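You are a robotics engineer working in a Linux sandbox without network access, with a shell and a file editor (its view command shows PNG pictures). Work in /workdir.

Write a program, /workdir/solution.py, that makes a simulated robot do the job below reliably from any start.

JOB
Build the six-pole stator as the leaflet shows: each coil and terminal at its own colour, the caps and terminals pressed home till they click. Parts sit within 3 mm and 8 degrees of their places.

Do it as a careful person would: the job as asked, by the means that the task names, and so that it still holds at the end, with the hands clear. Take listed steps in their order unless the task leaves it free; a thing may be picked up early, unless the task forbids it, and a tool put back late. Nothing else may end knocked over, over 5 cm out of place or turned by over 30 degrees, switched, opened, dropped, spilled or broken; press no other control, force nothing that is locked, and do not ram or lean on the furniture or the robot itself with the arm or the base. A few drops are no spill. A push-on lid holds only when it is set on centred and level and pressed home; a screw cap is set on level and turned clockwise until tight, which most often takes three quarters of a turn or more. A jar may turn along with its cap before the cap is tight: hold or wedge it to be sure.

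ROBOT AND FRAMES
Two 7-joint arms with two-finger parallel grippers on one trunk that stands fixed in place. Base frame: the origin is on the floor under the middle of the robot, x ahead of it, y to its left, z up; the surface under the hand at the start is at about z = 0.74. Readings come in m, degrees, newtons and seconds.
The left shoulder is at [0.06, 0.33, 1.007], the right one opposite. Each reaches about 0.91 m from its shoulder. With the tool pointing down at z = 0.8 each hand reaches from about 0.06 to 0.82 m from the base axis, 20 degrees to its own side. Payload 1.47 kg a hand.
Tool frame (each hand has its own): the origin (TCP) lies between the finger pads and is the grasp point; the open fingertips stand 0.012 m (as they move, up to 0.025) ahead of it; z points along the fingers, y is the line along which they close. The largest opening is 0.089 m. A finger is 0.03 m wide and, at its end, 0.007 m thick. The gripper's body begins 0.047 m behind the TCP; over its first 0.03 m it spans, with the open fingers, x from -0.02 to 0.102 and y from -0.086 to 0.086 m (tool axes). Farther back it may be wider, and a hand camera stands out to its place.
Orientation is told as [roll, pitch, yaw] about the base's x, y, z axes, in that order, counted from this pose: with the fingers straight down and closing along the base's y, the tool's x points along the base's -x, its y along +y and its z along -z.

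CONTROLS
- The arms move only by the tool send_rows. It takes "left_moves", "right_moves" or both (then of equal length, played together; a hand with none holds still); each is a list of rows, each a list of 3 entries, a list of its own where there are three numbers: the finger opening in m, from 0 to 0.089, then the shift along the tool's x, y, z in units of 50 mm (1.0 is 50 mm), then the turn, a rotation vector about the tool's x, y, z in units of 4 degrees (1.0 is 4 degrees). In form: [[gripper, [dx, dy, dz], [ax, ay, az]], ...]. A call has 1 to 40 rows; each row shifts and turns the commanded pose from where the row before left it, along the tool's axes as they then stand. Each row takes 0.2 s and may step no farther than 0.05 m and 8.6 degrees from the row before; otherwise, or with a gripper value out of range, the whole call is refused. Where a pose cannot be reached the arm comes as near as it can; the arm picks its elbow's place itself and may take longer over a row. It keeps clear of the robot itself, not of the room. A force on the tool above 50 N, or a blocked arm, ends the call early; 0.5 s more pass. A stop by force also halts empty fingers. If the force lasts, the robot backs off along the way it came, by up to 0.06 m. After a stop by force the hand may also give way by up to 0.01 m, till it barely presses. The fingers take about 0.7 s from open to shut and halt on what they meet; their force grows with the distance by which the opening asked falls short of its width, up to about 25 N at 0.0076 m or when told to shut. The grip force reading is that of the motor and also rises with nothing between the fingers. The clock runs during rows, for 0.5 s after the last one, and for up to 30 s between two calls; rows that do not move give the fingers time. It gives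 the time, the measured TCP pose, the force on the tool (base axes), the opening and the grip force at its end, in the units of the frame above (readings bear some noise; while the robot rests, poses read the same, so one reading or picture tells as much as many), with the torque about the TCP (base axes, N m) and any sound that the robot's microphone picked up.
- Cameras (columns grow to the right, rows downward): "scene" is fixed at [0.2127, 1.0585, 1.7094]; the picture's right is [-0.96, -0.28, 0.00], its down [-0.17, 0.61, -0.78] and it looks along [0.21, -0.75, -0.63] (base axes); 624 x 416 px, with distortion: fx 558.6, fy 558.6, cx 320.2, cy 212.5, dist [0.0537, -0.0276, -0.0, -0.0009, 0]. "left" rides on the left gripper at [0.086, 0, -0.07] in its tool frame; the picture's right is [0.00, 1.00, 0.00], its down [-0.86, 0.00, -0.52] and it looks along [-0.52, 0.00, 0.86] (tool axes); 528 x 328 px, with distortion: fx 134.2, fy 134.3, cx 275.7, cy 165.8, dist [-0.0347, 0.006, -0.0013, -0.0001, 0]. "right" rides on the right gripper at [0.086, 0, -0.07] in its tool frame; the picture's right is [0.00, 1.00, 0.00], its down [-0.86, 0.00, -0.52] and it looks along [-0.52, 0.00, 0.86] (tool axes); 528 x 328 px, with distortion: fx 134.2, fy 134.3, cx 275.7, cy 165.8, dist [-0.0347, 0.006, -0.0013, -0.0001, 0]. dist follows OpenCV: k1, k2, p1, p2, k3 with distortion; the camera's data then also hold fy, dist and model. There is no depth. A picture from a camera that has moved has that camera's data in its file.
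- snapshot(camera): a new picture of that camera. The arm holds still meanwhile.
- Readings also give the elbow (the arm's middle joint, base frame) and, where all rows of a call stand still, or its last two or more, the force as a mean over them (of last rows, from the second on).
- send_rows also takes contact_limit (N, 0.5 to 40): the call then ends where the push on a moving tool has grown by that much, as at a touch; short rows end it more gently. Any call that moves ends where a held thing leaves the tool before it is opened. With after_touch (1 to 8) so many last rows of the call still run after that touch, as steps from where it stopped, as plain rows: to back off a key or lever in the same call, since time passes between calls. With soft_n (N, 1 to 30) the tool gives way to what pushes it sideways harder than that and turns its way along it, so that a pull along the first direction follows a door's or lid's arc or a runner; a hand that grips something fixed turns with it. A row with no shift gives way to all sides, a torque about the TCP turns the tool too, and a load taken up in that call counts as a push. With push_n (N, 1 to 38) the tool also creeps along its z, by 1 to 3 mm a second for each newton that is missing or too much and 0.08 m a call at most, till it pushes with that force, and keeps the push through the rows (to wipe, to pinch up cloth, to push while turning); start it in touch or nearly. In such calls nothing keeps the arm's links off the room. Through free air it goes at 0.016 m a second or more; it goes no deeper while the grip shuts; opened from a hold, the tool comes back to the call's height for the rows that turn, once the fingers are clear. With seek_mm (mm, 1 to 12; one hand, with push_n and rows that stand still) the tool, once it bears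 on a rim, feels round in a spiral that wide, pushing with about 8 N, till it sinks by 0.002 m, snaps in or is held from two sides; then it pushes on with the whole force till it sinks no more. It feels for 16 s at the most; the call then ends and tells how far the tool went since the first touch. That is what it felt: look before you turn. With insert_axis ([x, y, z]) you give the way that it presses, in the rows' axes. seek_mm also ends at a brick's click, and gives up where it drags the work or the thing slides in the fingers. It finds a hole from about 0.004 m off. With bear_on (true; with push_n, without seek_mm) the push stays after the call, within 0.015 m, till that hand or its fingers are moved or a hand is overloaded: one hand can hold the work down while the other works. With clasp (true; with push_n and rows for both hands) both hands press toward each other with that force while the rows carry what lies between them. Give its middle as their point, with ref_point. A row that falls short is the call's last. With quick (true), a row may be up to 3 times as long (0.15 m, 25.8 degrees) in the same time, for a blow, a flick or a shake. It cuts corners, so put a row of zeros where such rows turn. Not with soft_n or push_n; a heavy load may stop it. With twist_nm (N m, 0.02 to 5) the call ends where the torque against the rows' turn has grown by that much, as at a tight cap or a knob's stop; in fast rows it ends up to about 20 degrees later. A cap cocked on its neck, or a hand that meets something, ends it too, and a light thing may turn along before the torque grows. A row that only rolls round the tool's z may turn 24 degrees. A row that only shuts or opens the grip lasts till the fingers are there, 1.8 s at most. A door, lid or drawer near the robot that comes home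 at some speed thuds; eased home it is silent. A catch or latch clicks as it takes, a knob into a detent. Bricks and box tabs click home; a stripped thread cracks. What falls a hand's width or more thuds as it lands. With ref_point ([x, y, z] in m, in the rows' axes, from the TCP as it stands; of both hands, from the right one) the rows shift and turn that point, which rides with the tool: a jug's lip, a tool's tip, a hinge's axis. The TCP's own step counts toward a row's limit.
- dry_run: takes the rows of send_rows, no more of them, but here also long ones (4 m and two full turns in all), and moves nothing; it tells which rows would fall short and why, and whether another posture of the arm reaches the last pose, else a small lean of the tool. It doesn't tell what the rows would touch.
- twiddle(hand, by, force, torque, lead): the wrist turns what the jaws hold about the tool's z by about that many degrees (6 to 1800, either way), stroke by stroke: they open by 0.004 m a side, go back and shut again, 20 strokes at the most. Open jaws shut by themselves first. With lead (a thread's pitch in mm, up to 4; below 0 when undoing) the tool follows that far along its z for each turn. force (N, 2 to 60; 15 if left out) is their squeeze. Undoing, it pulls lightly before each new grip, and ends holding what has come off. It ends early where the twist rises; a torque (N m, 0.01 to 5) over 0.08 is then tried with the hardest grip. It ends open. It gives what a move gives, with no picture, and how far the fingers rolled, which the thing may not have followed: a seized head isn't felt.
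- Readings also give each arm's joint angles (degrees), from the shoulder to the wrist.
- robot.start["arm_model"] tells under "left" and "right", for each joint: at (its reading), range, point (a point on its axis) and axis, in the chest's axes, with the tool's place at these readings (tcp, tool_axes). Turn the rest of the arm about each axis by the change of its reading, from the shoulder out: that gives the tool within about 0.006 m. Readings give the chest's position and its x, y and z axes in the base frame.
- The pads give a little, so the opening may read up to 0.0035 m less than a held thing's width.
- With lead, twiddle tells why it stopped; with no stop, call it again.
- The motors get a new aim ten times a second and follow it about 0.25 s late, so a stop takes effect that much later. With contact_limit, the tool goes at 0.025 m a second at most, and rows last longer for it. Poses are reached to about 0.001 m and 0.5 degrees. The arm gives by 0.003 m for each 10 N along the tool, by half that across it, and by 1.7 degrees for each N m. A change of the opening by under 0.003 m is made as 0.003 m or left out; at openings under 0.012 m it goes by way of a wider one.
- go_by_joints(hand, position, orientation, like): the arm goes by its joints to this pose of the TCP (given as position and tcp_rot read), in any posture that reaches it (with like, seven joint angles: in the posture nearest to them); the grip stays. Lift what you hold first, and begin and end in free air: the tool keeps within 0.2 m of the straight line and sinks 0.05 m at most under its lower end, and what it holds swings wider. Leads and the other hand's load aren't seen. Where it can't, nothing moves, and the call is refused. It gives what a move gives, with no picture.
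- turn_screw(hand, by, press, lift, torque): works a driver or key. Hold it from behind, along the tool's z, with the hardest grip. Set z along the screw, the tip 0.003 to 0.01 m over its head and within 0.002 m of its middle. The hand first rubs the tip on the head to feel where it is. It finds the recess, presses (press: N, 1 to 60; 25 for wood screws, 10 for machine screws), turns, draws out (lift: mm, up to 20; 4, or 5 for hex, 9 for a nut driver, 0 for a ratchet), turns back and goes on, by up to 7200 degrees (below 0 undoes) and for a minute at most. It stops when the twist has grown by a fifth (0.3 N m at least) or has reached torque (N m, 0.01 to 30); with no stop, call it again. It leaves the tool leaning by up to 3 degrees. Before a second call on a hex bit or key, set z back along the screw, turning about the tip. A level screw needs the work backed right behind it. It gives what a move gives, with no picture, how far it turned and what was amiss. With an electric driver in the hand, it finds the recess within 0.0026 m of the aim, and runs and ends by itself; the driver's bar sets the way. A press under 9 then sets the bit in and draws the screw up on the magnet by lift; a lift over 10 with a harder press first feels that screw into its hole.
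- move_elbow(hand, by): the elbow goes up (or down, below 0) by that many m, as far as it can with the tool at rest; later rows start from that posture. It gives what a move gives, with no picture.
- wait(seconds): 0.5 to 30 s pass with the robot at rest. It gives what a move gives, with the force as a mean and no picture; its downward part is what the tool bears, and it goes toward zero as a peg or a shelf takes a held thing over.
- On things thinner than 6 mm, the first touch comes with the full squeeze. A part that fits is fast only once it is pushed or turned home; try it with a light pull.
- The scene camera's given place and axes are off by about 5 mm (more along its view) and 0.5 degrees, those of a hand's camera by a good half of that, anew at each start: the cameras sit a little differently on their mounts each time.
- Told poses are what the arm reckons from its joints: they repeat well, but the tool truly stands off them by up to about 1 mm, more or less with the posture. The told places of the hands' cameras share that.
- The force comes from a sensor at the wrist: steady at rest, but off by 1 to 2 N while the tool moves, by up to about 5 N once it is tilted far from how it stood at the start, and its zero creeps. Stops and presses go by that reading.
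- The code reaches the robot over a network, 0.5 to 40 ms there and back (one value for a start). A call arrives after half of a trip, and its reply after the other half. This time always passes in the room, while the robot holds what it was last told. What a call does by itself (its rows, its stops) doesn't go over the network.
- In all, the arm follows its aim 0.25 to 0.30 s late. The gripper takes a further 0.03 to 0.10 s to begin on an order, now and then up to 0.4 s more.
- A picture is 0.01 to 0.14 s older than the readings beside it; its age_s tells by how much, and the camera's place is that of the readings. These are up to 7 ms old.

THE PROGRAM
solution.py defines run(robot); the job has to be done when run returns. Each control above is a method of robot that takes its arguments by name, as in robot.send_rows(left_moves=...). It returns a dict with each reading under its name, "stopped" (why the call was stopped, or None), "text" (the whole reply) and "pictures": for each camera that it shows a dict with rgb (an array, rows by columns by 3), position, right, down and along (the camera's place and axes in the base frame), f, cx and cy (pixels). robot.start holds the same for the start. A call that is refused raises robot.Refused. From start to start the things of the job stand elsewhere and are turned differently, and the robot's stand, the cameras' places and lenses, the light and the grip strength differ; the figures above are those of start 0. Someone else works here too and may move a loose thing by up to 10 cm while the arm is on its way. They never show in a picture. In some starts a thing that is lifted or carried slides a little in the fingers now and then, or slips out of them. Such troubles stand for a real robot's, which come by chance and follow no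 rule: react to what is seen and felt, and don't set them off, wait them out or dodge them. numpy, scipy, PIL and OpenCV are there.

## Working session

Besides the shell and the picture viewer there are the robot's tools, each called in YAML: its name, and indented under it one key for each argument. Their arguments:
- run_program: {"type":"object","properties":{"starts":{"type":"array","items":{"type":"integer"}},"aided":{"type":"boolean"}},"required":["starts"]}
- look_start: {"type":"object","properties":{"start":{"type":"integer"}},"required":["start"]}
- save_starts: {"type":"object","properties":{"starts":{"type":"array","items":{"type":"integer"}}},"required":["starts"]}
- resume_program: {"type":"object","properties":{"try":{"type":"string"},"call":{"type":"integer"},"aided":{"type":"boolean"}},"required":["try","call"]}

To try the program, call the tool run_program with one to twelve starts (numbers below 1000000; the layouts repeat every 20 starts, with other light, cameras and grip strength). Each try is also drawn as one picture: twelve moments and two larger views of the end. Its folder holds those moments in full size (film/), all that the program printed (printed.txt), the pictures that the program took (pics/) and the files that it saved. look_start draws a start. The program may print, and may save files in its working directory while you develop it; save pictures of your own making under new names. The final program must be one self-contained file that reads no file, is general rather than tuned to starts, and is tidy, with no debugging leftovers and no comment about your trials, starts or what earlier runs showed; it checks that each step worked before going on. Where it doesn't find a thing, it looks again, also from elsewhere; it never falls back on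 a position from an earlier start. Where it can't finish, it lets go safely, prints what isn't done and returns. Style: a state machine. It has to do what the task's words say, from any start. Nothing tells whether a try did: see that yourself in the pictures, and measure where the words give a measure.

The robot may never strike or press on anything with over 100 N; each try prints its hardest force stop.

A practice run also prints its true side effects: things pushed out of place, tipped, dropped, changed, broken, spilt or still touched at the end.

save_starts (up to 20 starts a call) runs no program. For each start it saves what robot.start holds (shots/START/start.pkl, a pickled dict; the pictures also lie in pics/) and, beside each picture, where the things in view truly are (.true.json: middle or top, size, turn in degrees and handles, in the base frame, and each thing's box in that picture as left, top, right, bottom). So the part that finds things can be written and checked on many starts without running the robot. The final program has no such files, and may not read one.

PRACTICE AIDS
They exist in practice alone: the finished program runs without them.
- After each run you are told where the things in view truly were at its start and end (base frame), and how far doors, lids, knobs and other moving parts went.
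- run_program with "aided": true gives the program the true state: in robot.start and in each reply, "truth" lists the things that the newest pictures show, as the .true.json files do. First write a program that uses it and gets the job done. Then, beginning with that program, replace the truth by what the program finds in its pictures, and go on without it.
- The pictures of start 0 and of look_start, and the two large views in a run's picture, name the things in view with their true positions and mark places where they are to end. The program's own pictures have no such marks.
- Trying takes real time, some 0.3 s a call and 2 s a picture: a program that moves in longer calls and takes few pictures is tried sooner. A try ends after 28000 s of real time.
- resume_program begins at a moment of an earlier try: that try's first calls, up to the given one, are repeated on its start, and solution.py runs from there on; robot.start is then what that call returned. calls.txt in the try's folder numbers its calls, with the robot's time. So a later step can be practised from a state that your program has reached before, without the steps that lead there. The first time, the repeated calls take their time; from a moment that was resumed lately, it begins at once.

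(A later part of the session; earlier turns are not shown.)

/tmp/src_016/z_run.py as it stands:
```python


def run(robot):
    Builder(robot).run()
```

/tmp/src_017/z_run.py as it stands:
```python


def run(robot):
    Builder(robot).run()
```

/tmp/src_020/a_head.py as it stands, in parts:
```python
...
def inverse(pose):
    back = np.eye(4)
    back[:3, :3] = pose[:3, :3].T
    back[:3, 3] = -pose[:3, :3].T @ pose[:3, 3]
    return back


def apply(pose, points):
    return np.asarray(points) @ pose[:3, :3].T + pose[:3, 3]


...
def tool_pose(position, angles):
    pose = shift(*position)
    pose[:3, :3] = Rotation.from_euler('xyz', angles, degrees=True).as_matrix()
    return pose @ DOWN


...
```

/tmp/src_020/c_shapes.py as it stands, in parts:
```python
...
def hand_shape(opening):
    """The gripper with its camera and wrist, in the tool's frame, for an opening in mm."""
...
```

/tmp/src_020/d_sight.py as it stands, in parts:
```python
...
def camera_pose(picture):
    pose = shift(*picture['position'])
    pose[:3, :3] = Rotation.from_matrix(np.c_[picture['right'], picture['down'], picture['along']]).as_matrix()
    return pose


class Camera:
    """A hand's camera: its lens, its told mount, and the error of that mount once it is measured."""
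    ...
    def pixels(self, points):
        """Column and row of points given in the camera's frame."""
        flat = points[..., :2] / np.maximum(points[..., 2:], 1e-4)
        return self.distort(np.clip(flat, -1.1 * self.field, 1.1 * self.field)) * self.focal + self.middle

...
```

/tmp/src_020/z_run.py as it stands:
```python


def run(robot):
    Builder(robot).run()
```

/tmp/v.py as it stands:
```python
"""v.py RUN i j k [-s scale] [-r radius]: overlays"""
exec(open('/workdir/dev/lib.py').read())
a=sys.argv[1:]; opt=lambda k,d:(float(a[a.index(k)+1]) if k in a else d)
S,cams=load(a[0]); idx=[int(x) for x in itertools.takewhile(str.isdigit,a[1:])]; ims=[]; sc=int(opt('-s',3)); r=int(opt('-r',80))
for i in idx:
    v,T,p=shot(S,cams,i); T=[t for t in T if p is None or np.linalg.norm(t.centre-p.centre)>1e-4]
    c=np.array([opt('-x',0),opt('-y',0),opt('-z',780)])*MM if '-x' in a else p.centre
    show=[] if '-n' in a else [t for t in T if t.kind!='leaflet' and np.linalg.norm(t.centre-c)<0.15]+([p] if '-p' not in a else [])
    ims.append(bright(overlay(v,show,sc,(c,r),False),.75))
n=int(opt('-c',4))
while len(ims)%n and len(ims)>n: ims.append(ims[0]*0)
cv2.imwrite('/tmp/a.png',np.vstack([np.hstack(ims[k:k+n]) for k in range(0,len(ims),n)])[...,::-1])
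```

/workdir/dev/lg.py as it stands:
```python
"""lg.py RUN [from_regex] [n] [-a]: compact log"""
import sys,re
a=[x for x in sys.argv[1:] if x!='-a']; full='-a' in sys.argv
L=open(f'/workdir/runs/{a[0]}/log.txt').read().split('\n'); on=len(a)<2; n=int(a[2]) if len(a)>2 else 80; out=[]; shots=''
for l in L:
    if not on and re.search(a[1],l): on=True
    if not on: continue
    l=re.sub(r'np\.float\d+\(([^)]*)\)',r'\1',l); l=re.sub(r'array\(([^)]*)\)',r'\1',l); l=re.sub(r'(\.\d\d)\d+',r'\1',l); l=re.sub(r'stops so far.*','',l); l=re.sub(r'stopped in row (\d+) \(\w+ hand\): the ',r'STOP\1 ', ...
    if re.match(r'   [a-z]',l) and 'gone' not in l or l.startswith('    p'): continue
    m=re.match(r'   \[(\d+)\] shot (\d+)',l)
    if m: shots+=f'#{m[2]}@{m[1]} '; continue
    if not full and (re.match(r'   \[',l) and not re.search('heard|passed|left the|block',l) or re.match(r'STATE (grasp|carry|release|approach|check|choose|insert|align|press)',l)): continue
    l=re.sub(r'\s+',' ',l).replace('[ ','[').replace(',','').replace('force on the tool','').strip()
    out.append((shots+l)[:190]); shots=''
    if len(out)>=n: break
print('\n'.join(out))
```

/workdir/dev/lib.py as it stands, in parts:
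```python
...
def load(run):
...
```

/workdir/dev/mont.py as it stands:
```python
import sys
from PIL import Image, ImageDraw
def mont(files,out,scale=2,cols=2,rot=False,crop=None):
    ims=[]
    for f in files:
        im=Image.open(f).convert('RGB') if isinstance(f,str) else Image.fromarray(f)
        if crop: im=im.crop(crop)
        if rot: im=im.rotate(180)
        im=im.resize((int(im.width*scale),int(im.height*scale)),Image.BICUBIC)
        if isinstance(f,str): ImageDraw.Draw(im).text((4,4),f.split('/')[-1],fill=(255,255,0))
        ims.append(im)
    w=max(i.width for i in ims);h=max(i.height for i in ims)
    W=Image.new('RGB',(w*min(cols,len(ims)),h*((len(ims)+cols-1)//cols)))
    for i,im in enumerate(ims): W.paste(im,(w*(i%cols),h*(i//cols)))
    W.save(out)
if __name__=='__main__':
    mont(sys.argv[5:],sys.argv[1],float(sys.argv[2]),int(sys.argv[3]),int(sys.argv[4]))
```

```bash
cd /workdir; python3 dev/sm.py 021 2>&1 | cut -c1-900; for s in 160 161 162 163 164 165 166 167; do echo == $s; grep FORCED runs/021_start$s/log.txt | sed 's/FORCED DROP//; s/  */ /g' | tr '\n' ';'; echo; done
```

```text
021_start160  | coR F-47,21.3,95.4 DROP SEAR | coR> | coR p2 | coL> | coL p0 | coL p0 | coL p0 | coL p0 | coL thud F-94.1,77.7,85.3 DROP SEAR | coL> | coL DROP SEAR | coL p0 | weL DROP SEAR | weL p13 | weL p13 | weL p13 | weL p13 | weL p13 | weL p13 | riR F22.7,-122.2,106.4 DROP SEAR j | riR> | riR p0 | caR j j p0 thud SEAR | caR j j p0 P22 | caR j LET_ SEAR | caR p1 P12 NONE SEAR j NONE SEAR NONE SEAR j NONE SEAR NONE SEAR j NONE SEAR REPO
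021_start161  j | coR p0 | coL thud F-4.3,-32.9,105.3 DROP SEAR | coL> LET_ SEAR | coL> LET_ SEAR | coR> j | coR p0 | coL F40.9,-24.1,105.9 DROP SEAR j | coL j p0 NONE SEAR | coL> | coL p0 | coL p0 | coL p0 | weL p13 | weL F25.7,45.7,89.9 DROP SEAR | weR> | weR p14 | weR p14 | weL p13 | weL F-20.3,135.4,19.8 DROP SEAR | weL p13 | weL p14 | riR F2.4,-18,107.1 DROP SEAR j | riR> | riR p12 p0 | caR p0 P22 | caR SEAR j | caR j p0 P22 | caR p0 P22 | teR F-79.2,-123.4,44.3 DROP SEAR | teR> j NONE SEAR | teR> | teR p0 P12 | teL p1 P22 | teR thud F-62.2,-49.2,129.7 DROP SEAR NONE SEAR* NONE SEAR j j SEAR REPO
021_start162  j j | coR F-101,71.1,69.1 DROP SEAR | coR p0 | coL> | coL> | coL thud F1.8,-47.5,105.5 DROP SEAR | coL> | coL> | coL p0 | coL p0 | coL p0 | coL p0 | coL p0 | weL p14 | weL F37.9,75,89.7 DROP SEAR | weL p13 | weL p13 | weL p13 | weR j p13 | weR> | weL> j | weL F25.7,72.8,90.5 DROP SEAR | weL> | weL p13 | riR F-0.3,-100.1,106.8 DROP SEAR | riR> | riR p17 p17 p16 p17 p0 | caR F75.5,0.8,105.7 DROP SEAR | caR p0 P22 | caR p0 P30 | caR> | caR p5 p1 P22 | teR F-195.3,-145.6,76.7 DROP SEAR j | teR j p1 P22 | teR> | teR F-154.2,-73.2,19.8 DROP SEAR | teR> | teR p1 P12 | teR F-124.6,-169.8,68.7 DROP SEAR | teR> | teR j p0 P22 REPO
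021_start163  j | coR F16.1,56.6,100.4 DROP SEAR j | coR p0 | coR> LET_ SEAR | coL> LET_ SEAR | coL> | coL> LET_ SEAR | coR> LET_ SEAR | coL> LET_ SEAR j j | coR> LET_ SEAR REPO
021_start164  | coR p0 | coL p2 | coL F8.3,75.1,106.3 DROP SEAR | coL p4 | coL> | coL> | coL F-53.9,23.6,102.8 DROP SEAR j | coL> | coL p0 | coL p0 | coL thud F-82.1,135,83.6 DROP SEAR | coL> j j | coL j p2 | weL DROP SEAR | weL p13 | weL F41.6,127.2,67. DROP SEAR | weL p13 | weL p13 | weL F-52.9,-0.7,90.4 DROP SEAR | weL p13 | weL> | weL F-22.5,-26.2,106.3 DROP SEAR | weL> | weL | weL SEAR | weL> | weL p13 | weL> j | weL> | weL F12.3,-19,89.6 DROP SEAR | weL> | weL p13 | riR DROP SEAR | riR p16 p12 p14 p4 | caR thud F69.4,-54.8,106.4 DROP SEAR | caR p0 P22 | caR thud F-52,-56.6,105.6 DROP SEAR | caR p1 P22 | teR> NONE SEAR NONE SEAR NONE SEAR NONE SEAR NONE SEAR NONE SEAR REPO
021_start165  j j j | coR F-74.8,63.8,106.5 DROP SEAR | coL p4 | coL> | coL> | coL p0 | coL F41.4,-24.6,105.8 DROP SEAR | coL p25 p26 p0 | weL> NONE SEAR j | coL> | coL> | coL> | coL> | coL p0 | coL p0 | coL F-35.2,3,107.4 DROP SEAR | coL> SEAR j | coL> | coL> LET_ SEAR j | coL> | coL> | coL> | coL> LET_ SEAR | coR> LET_ SEAR | coL> | coR> SEAR REPO
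021_start166  j j | coR p0 | coR p0 | coR thud F-52.8,63.6,105.4 DROP SEAR | coL p0 | coL> | coL> | coL p0 | coL thud F-35.8,148.8,82.2 DROP SEAR | coL p0 | coL> | coL> | coL p0 | weL thud F54.4,37.2,106.5 DROP SEAR | weR p13 | weL F29.5,128.5,67.4 DROP SEAR j | weL p14 | weL j p13 | weL j p13 | weL p13 | weL> | weL> | weL F25.3,-33.4,90. DROP SEAR j j j NONE SEAR | weL> SEAR NONE SEAR NONE SEAR NONE SEAR REPO
021_start167  j j | coR p0 | coL j p35 p0 | coL F-40,23.4,106.5 DROP SEAR j j | coL p-1 SEAR j j SEAR j NONE SEAR j j j j SEAR j NONE SEAR j j j SEAR REPO
== 160
 yellow coil [-47. 21.3 95.4]; red coil [-94.1 77.7 85.3]; ring [ 22.7 -122.2 106.4];
== 161
 yellow coil [ -4.3 -32.9 105.3]; green coil [ 40.9 -24.1 105.9]; wedge [25.7 45.7 89.9]; wedge [-20.3 135.4 19.8]; ring [ 2.4 -18. 107.1]; red terminal [ -79.2 -123.4 44.3]; yellow terminal [-62.2 -49.2 129.7];
== 162
 yellow coil [-101. 71.1 69.1]; yellow coil [ 1.8 -47.5 105.5]; wedge [37.9 75. 89.7]; wedge [25.7 72.8 90.5]; ring [ -0.3 -100.1 106.8]; cap [ 75.5 0.8 105.7]; red terminal [-195.3 -145.6 76.7]; green terminal [-154.2 -73.2 19.8]; yellow terminal [-124.6 -169.8 68.7];
== 163
 yellow coil [ 16.1 56.6 100.4];
== 164
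 green coil [ 8.3 75.1 106.3]; green coil [-53.9 23.6 102.8]; red coil [-82.1 135. 83.6]; wedge [ 41.6 127.2 67. ]; wedge [-52.9 -0.7 90.4]; wedge [-22.5 -26.2 106.3]; wedge [ 12.3 -19. 89.6]; cap [ 69.4 -54.8 106.4]; cap [-52. -56.6 105.6];
== 165
 yellow coil [-74.8 63.8 106.5]; green coil [ 41.4 -24.6 105.8]; red coil [-35.2 3. 107.4];
== 166
 green coil [-52.8 63.6 105.4]; red coil [-35.8 148.8 82.2]; wedge [ 54.4 37.2 106.5]; wedge [ 29.5 128.5 67.4]; wedge [ 25.3 -33.4 90. ];
== 167
 green coil [-40. 23.4 106.5];
```

```bash
cd /workdir; python3 dev/lg.py 021_start163 'FORCED' 75 | cut -c1-175
```

```text
FORCED DROP yellow coil [16.1 56.6 100.4]
STATE dropped ('yellow coil' 90)
STATE search ('yellow coil' 90)
#22@84 #23@88 #24@90 #25@93 found yellow coil 654.5 31.6 17.0 yaw 24.5 tilt 90.0 0.61
refined [(0.83 0.65) (0.42 0.37) (0.71 0.55) (0.41 0.37)]
added yellow coil 653.7 30.7 17.6 yaw 23.9 tilt 91.3 0.65
missing [] [248. -620. 940. 556.] [([0.2 -3.3 -0.3] [0.9 -0.3 1.4]) ([-0.3 -1.5 -3.9] [-1.5 1.7 -3.5])]
plan yellow coil 321.4 112.6 -0.0 yaw 103.4 tilt 0.0 right Step(kind='coil' colour='yellow' angle=270) cost 0.2 pick [0. 0. -76.6] goal [470.2 -77.4 746. ] [-0. -0. 90.]
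#26@96 #27@98 refined [(0.99 0.83) (0.99 0.83) (0.8 0.67) (0.4 0.3)]
seen yellow coil 322.1 111.9 -0.0 yaw 103.2 tilt 0.0 0.82 (0.43 1856.71) [1. 0.1]
#28@102 held 0.80 (0.42 1460.40) ([-0.  -0.5 -0.5] [0.2 0.3 0. ])
#29@107 base [-0.2 0.1 0.1] housing 470.0 -30.1 0.1 yaw 0.0 tilt 0.0
peck (-0.4 0.0) [0.8 0.9 -0.2]
#30@115 base [0. 0.1 0.2] housing 470.3 -30.1 0.2 yaw -0.0 tilt 0.0
check 0.62 (0.28 760.00) [0.1 -0.1 0.8] [0.2 0.7 0.2]
STATE note_seated ('yellow coil' 270)
plan yellow coil 653.7 30.7 17.6 yaw 23.9 tilt 91.3 right None cost 17.7 pick [0.1 31.3 -156.1] goal [319.5 174. 757. ] [0. 30. -90.]
#31@118 #32@120 refined [(0.83 0.64) (0.37 0.34) (0.67 0.5) (0.36 0.28)]
seen yellow coil 653.7 30.5 17.4 yaw 23.7 tilt 90.8 0.63 (0.68 2458.95) [0.3 0.5]
[123] send r t285 n7 [612.1 13.9 783.9] [0.1 30.8 -156.7] F [-0.2 -0.7 0.0] w 50.4 STOP7  passed
STATE let_be ('yellow coil' None)
STATE search ('yellow coil' None)
#33@131 #34@134 #35@137 #36@140 found yellow coil 652.5 32.1 17.0 yaw 23.8 tilt 90.0 0.57
refined [(0.88 0.7) (0.49 0.45) (0.74 0.59) (0.34 0.28)]
added yellow coil 652.7 31.8 16.7 yaw 23.5 tilt 89.7 0.7
missing [] [248. -620. 940. 556.] [([0.2 -3.3 -0.3] [0.9 -0.3 1.4]) ([-0.3 -1.5 -3.9] [-1.5 1.7 -3.5])]
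plan yellow coil 652.7 31.8 16.7 yaw 23.5 tilt 89.7 left None cost 16.8 pick [-0.7 29.7 -156.9] goal [284. 141.5 757. ] [-0. 30. -0.]
#37@143 #38@145 refined [(0.86 0.68) (0.5 0.46) (0.7 0.53) (0.35 0.3)]
seen yellow coil 652.5 31.6 15.6 yaw 23.4 tilt 89.2 0.68 (0.63 2510.98) [1.2 0.5]
STATE let_be ('yellow coil' None)
STATE search ('yellow coil' None)
#39@153 #40@156 #41@158 #42@161 found yellow coil 651.8 32.9 17.0 yaw 25.0 tilt 90.0 0.59
refined [(0.89 0.72) (0.57 0.53) (0.71 0.55) (0.33 0.24)]
added yellow coil 652.6 31.9 16.9 yaw 23.5 tilt 89.6 0.72
missing [] [248. -620. 940. 556.] [([0.2 -3.3 -0.3] [0.9 -0.3 1.4]) ([-0.3 -1.5 -3.9] [-1.5 1.7 -3.5])]
plan yellow coil 652.6 31.9 16.9 yaw 23.5 tilt 89.6 left None cost 17.2 pick [-0.4 -0. -66.5] goal [284. 141.5 757. ] [0. -0.8 90. ]
#43@163 #44@165 refined [(0.86 0.68) (0.42 0.38) (0.71 0.56) (0.33 0.29)]
seen yellow coil 652.8 31.7 16.6 yaw 23.4 tilt 89.4 0.68 (0.57 3446.26) [0.4 0.5]
#45@170 held 0.75 (0.52 3103.52) ([0.2 1.1 -0.5] [-0.7 -0.1 -0.6])
STATE set_down ('yellow coil' None)
plan yellow coil 284.1 141.4 17.0 yaw -180.0 tilt 90.0 left None cost 7.7 pick [-0. 45. -0.] goal [318.7 138.7 740. ] [-0. -45. -150.]
#46@181 #47@183 refined [(0.92 0.71) (0.51 0.47) (0.63 0.45) (0.42 0.4)]
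seen yellow coil 283.8 141.9 16.8 yaw 179.7 tilt 91.1 0.71 (0.69 2260.14) [0.5 2.7]
STATE let_be ('yellow coil' None)
STATE search ('yellow coil' None)
#48@191 #49@194 #50@197 #51@200 found yellow coil 283.0 141.0 17.0 yaw 179.7 tilt 90.0 0.49
refined [(0.85 0.7) (0.43 0.42) (0.71 0.57) (0.45 0.44)]
added yellow coil 284.0 142.3 16.4 yaw 179.3 tilt 89.6 0.7
missing [] [248. -620. 940. 556.] [([0.2 -3.3 -0.3] [0.9 -0.3 1.4]) ([-0.3 -1.5 -3.9] [-1.5 1.7 -3.5])]
plan yellow coil 284.0 142.3 16.4 yaw 179.3 tilt 89.6 right None cost 9.1 pick [0. 44.6 -0.7] goal [318. -78.5 740. ] [-0. -45. 0.5]
#52@206 #53@208 refined [(0.88 0.7) (0.42 0.41) (0.71 0.55) (0.41 0.4)]
seen yellow coil 284.3 141.8 16.6 yaw 179.4 tilt 89.8 0.70 (0.67 2241.06) [0.5 0.2]
STATE let_be ('yellow coil' None)
STATE search ('yellow coil' None)
#54@217 #55@220 #56@223 #57@226 found yellow coil 284.1 141.9 17.0 yaw -179.8 tilt 90.0 0.58
refined [(0.87 0.7) (0.51 0.48) (0.69 0.52) (0.44 0.43)]
added yellow coil 284.4 141.6 16.0 yaw 179.3 tilt 89.7 0.7
missing [] [248. -620. 940. 556.] [([0.2 -3.3 -0.3] [0.9 -0.3 1.4]) ([-0.3 -1.5 -3.9] [-1.5 1.7 -3.5])]
plan yellow coil 284.4 141.6 16.0 yaw 179.3 tilt 89.7 left None cost 13.5 pick [-1.1 44.7 -1.5] goal [318.7 138.7 740. ] [0. -45. -150.]
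#58@233 #59@235 refined [(0.89 0.7) (0.47 0.44) (0.69 0.52) (0.47 0.45)]
seen yellow coil 284.2 141.7 16.3 yaw 179.5 tilt 89.7 0.69 (0.69 2330.80) [0.4 0.4]
STATE let_be ('yellow coil' None)
STATE search ('yellow coil' None)
#60@243 #61@246 #62@251 #63@258 found yellow coil 283.6 141.2 18.1 yaw -178.9 tilt 90.0 0.59
refined [(0.89 0.71) (0.47 0.44) (0.73 0.56) (0.41 0.41)]
added yellow coil 283.7 142.2 16.8 yaw 179.2 tilt 90.1 0.71
missing [] [248. -620. 940. 556.] [([0.2 -3.3 -0.3] [0.9 -0.3 1.4]) ([-0.3 -1.5 -3.9] [-1.5 1.7 -3.5])]
plan yellow coil 283.7 142.2 16.8 yaw 179.2 tilt 90.1 right None cost 14.4 pick [-0. 45.1 -0.8] goal [318. -78.5 740. ] [-0. -45. 0.5]
#64@265 #65@267 refined [(0.89 0.7) (0.45 0.41) (0.72 0.54) (0.4 0.39)]
seen yellow coil 284.1 141.7 15.6 yaw 179.3 tilt 89.4 0.70 (0.66 2210.01) [1.3 0.8]
STATE let_be ('yellow coil' None)
STATE search ('yellow coil' None)
missing [('coil' 'yellow')] [248. -620. 940. 556.] [([0.2 -3.3 -0.3] [0.9 -0.3 1.4]) ([-0.3 -1.5 -3.9] [-1.5 1.7 -3.5])]
STATE finish ('yellow coil' None)
STATE report ('yellow coil' None)
```

```bash
cd /workdir; for n in 122 146 184 209; do grep -A8 -E "^   \[$n\] " runs/021_start163/log.txt | grep -E '^   \[' | sed 's/  */ /g; s/stopped in row/STOP/' | cut -c1-170 | head -7; echo; done; python3 /tmp/v.py 021_start163 32 38 47 53 -r 60 -s 3
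```

```text
 [122] send r t283 n2 [604.2 9.9 795.9] [0.1, 30.9, -156.7] F [-0.1, -0.6, -0.1] w 50.4 
 [123] send r t285 n7 [612.1 13.9 783.9] [0.1, 30.8, -156.7] F [-0.2, -0.7, 0.0] w 50.4 STOP 7 (right hand): the force on the tool passed stops so far: 1, the hardest at 
 [124] send r t286 n3 [612.2 14. 784. ] [0.1, 30.9, -156.6] F [-0.4, -0.6, 0.1] w 54.4 stops so far: 1, the hardest at 50 N
 [125] send r t288 n5 [593.5 5.4 818.4] [0.1, 30.8, -156.6] F [-0.1, -0.7, 0.1] w 54.4 stops so far: 1, the hardest at 50 N
 [126] send r t296 n40 [ 317.4 -559. 1038.6] [0.4, 0.0, -45.3] F [-0.1, 0.4, -0.1] w 54.4 stops so far: 1, the hardest at 50 N
 [127] send r t297 n2 [ 320.1 -559.7 1040.4] [-0.1, 0.1, -45.3] F [-0.3, 0.1, 0.0] w 54.4 stops so far: 1, the hardest at 50 N
 [128] send l t306 n40 [522.5 179.9 960.2] [2.7, 3.0, 134.6] F [0.2, -0.1, -0.1] w 88.8 stops so far: 1, the hardest at 50 N

 [146] send l t343 n3 [604.3 11.5 796.8] [-0.6, 29.4, -156.9] F [0.4, 0.4, -0.1] w 50.8 stops so far: 1, the hardest at 50 N
 [147] send l t344 n2 [604.4 11.5 795.8] [-1.1, 28.8, -157.2] F [0.2, 0.5, -0.1] w 50.8 stops so far: 1, the hardest at 50 N
 [148] send l t346 n7 [611.5 15.6 782. ] [-1.1, 28.7, -157.2] F [-0.2, 0.9, 0.9] w 50.8 STOP 7 (left hand): the force on the tool changed stops so far: 1, the hardest at 
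 [149] send l t347 n3 [611.5 15.6 782. ] [-1.1, 28.7, -157.2] F [0.3, 0.4, 0.0] w 54.8 stops so far: 1, the hardest at 50 N
 [150] send l t348 n5 [593.9 7.3 816.7] [-1.1, 28.7, -157.2] F [0.4, 0.4, -0.1] w 54.8 stops so far: 1, the hardest at 50 N
 [151] send l t356 n34 [621.3 19.3 919.8] [0.3, 0.3, 23.0] F [0.4, -0.1, 0.1] w 88.8 stops so far: 1, the hardest at 50 N
 [152] send l t357 n2 [621.2 19.4 919.8] [-0.2, 0.3, 23.0] F [0.4, 0.1, 0.0] w 88.8 stops so far: 1, the hardest at 50 N

 [184] send l t422 n4 [350.1 141.5 795.8] [-3.7, 46.3, -2.7] F [0.0, -0.5, -0.1] w 50.4 stops so far: 1, the hardest at 50 N
 [185] send l t423 n2 [352.1 142.3 796. ] [-3.7, 46.2, -2.7] F [-0.2, -0.4, -0.2] w 50.4 stops so far: 1, the hardest at 50 N
 [186] send l t425 n7 [346.9 141.7 790.5] [-3.6, 45.5, -2.5] F [0.0, -0.2, 0.0] w 50.4 STOP 5 (left hand): the force on the tool changed stops so far: 1, the hardest at 5
 [187] send l t426 n3 [347.1 142. 790.8] [-3.9, 45.7, -3.2] F [-0.2, -0.5, 0.0] w 54.4 stops so far: 1, the hardest at 50 N
 [188] send l t427 n5 [375.3 143.3 818.9] [-4.0, 45.9, -3.3] F [-0.2, -0.5, -0.3] w 54.4 stops so far: 1, the hardest at 50 N
 [189] send l t431 n14 [318.1 140.8 919.8] [-0.2, 0.0, 46.1] F [0.1, -0.1, -0.2] w 88.4 stops so far: 1, the hardest at 50 N
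 [190] send l t432 n2 [316.8 140. 919.8] [-0.2, 0.0, 46.0] F [0.2, -0.1, -0.2] w 88.4 stops so far: 1, the hardest at 50 N

 [209] send r t480 n3 [350.5 139.3 796.8] [-0.5, 44.5, -0.8] F [0.1, 1.4, 0.4] w 50.4 stops so far: 1, the hardest at 50 N
 [210] send r t481 n2 [350.6 140.5 796.7] [0.1, 44.7, -0.9] F [0.2, 1.4, 0.4] w 50.4 stops so far: 1, the hardest at 50 N
 [211] send r t483 n7 [341. 140.8 787.8] [0.0, 44.1, -1.0] F [-0.3, 0.5, 2.4] w 50.4 STOP 6 (right hand): the force on the tool changed stops so far: 1, the hardest at 50
 [212] send r t484 n3 [341.5 140.7 788.3] [0.4, 44.4, -0.7] F [-0.8, 1.5, 3.3] w 54.4 stops so far: 1, the hardest at 50 N
 [213] send r t485 n5 [369.3 139.9 815.5] [0.3, 44.9, -0.8] F [0.0, 1.7, 0.0] w 54.4 stops so far: 1, the hardest at 50 N
 [214] send r t494 n40 [343. 111.9 900.6] [7.0, 2.6, 125.1] F [-0.1, 0.4, 0.3] w 88.4 stops so far: 1, the hardest at 50 N
 [215] send r t497 n10 [318.4 139.7 919.9] [0.4, -0.3, 68.8] F [-0.2, 0.2, 0.2] w 88.4 stops so far: 1, the hardest at 50 N
```

View /tmp/a.png

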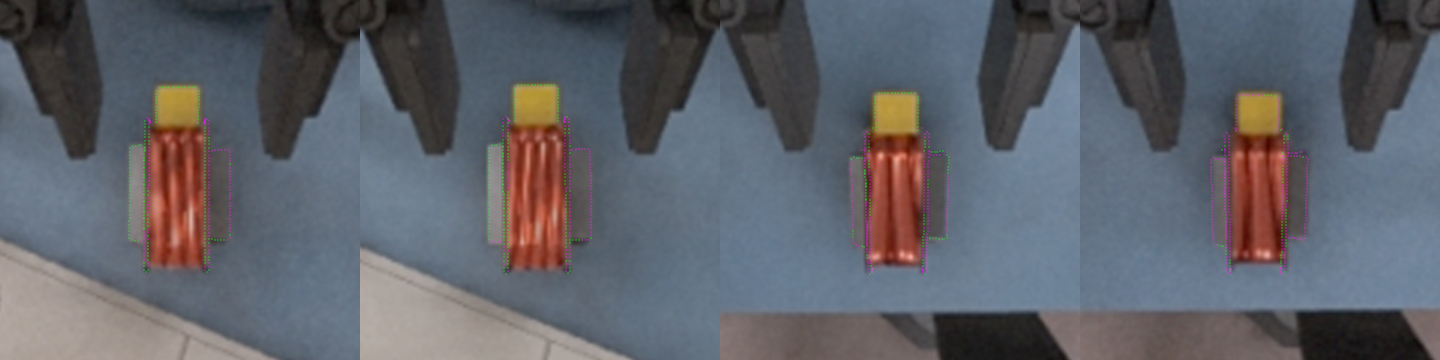

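```bash
cd /workdir; cat > /tmp/t45.py <<'EOF'
exec(open('/workdir/dev/lib.py').read())
ims=[]
for run in sorted(glob.glob('/workdir/runs/02[01]_*'))[:20]:
    st=pickle.load(open(run+'/start.pkl','rb')); pic=st['pictures']['scene']; cam=Camera(pic,np.eye(4)); P=camera_pose(pic)
    for side in ('left','right'):
        T=tool_pose(st[side+'_position'],st[side+'_tcp_rot']); eye=(inverse(T)@P)[:3,3]
        s=5; im=cv2.resize(pic['rgb'],None,fx=s,fy=s,interpolation=cv2.INTER_CUBIC)
        for h in hand_shape(89).hulls[:3]:
            uv=(cam.pixels(apply(inverse(P)@T,h))+.5)*s; n=len(h)//2
            for i in range(n):
                for a,b in ((i,(i+1)%n),(i,i+n),(i+n,(i+1)%n+n)): cv2.line(im,tuple(uv[a].astype(int).tolist()),tuple(uv[b].astype(int).tolist()),(255,0,0),1)
        c=(cam.pixels(apply(inverse(P)@T,np.array([0.02,0,-0.09])))+.5)*s
        ims.append((side,np.linalg.norm(eye),eye,cv2.getRectSubPix(im,(640,640),tuple(float(x) for x in c))))
sel=[i for i in ims if i[0]=='left'][:6]
for i in sel: print(i[0],i[2])
cv2.imwrite('/tmp/a.png',np.vstack([np.hstack([i[3] for i in sel[k:k+3]]) for k in (0,3)])[...,::-1])
EOF
python3 /tmp/t45.py
```

```text
left [ 0.41 -0.96 -0.22]
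left [ 0.28 -1.03 -0.06]
left [ 0.3  -1.12 -0.43]
left [ 0.66  1.16 -0.79]
left [ 0.34 -0.59 -1.09]
left [ 0.2  -1.   -0.15]
```

View /tmp/a.png

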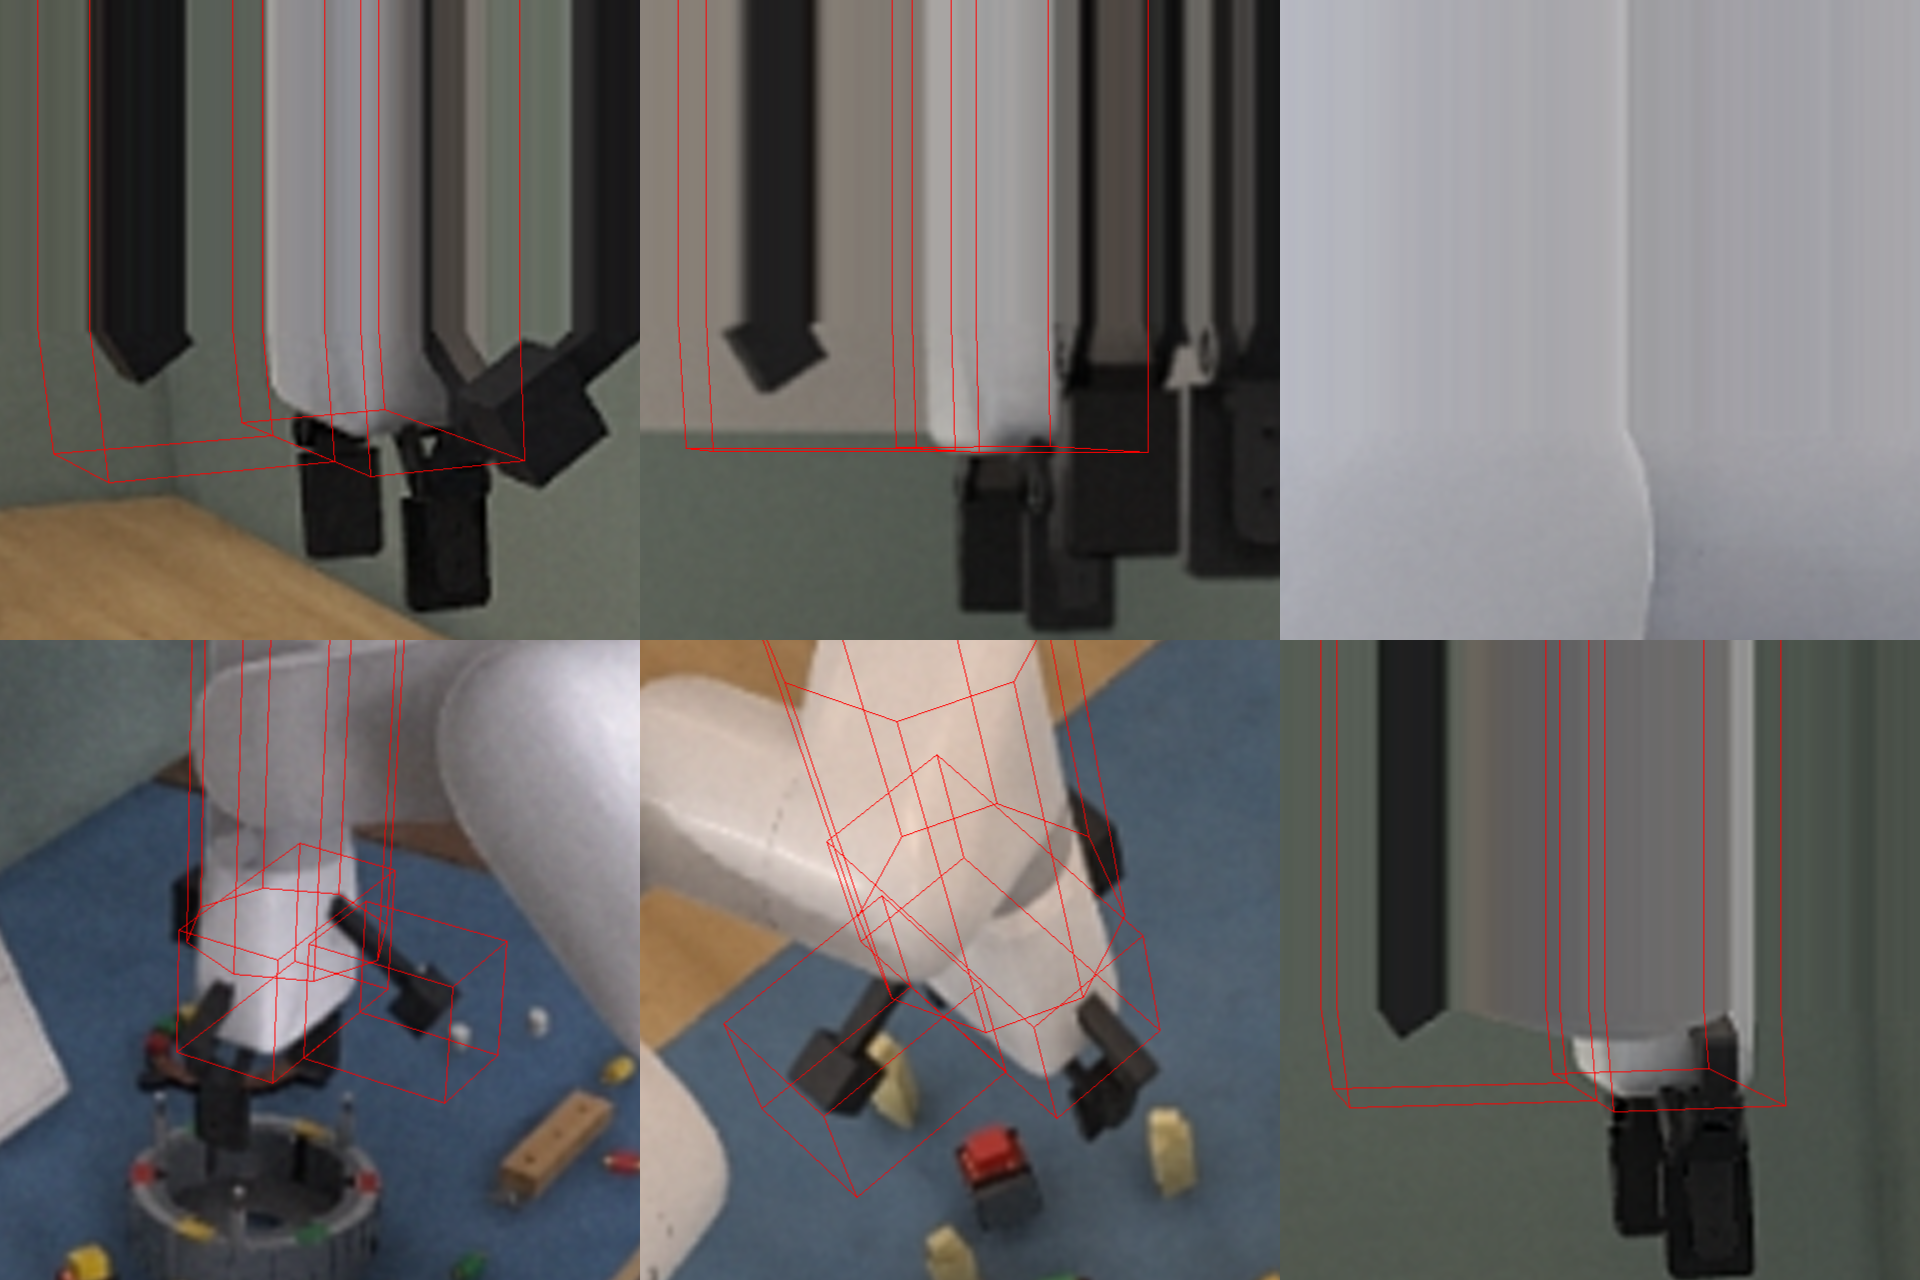

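```bash
cd /workdir; ls; ls dev src; wc -l src/*.py; cat mk.sh
```

```text
dev
mk.sh
pics
runs
shots
solution.py
src
start0
dev:
ba.py
ba4.pkl
base.py
colstat.py
e1.py
e2.py
e3.py
e4.py
e5.py
e6.py
e7.py
e8.py
e9.py
ed.py
exp.py
fit.py
geo.py
ins.py
kin.py
lg.py
lib.py
mock.py
mont.py
p_drop.py
p_ring.py
pk.py
plantest.py
reach.py
rec.py
sh.py
sm.py
srch.py
surv.py

src:
a_head.py
b_arm.py
c_shapes.py
d_sight.py
e_find.py
f_plan.py
g_build.py
z_run.py
  102 src/a_head.py
  158 src/b_arm.py
  217 src/c_shapes.py
  252 src/d_sight.py
  207 src/e_find.py
  317 src/f_plan.py
  475 src/g_build.py
    4 src/z_run.py
 1732 total
#!/bin/bash
# mk.sh final | mk.sh [dev files...]
cd /workdir
if [ "$1" = final ]; then cat src/[a-g]_*.py src/z_run.py | grep -vE '^\s*log\(' > solution.py; else cat src/[a-g]_*.py "$@" dev/rec.py > solution.py; fi
python3 -c "import ast;ast.parse(open('solution.py').read())"
```

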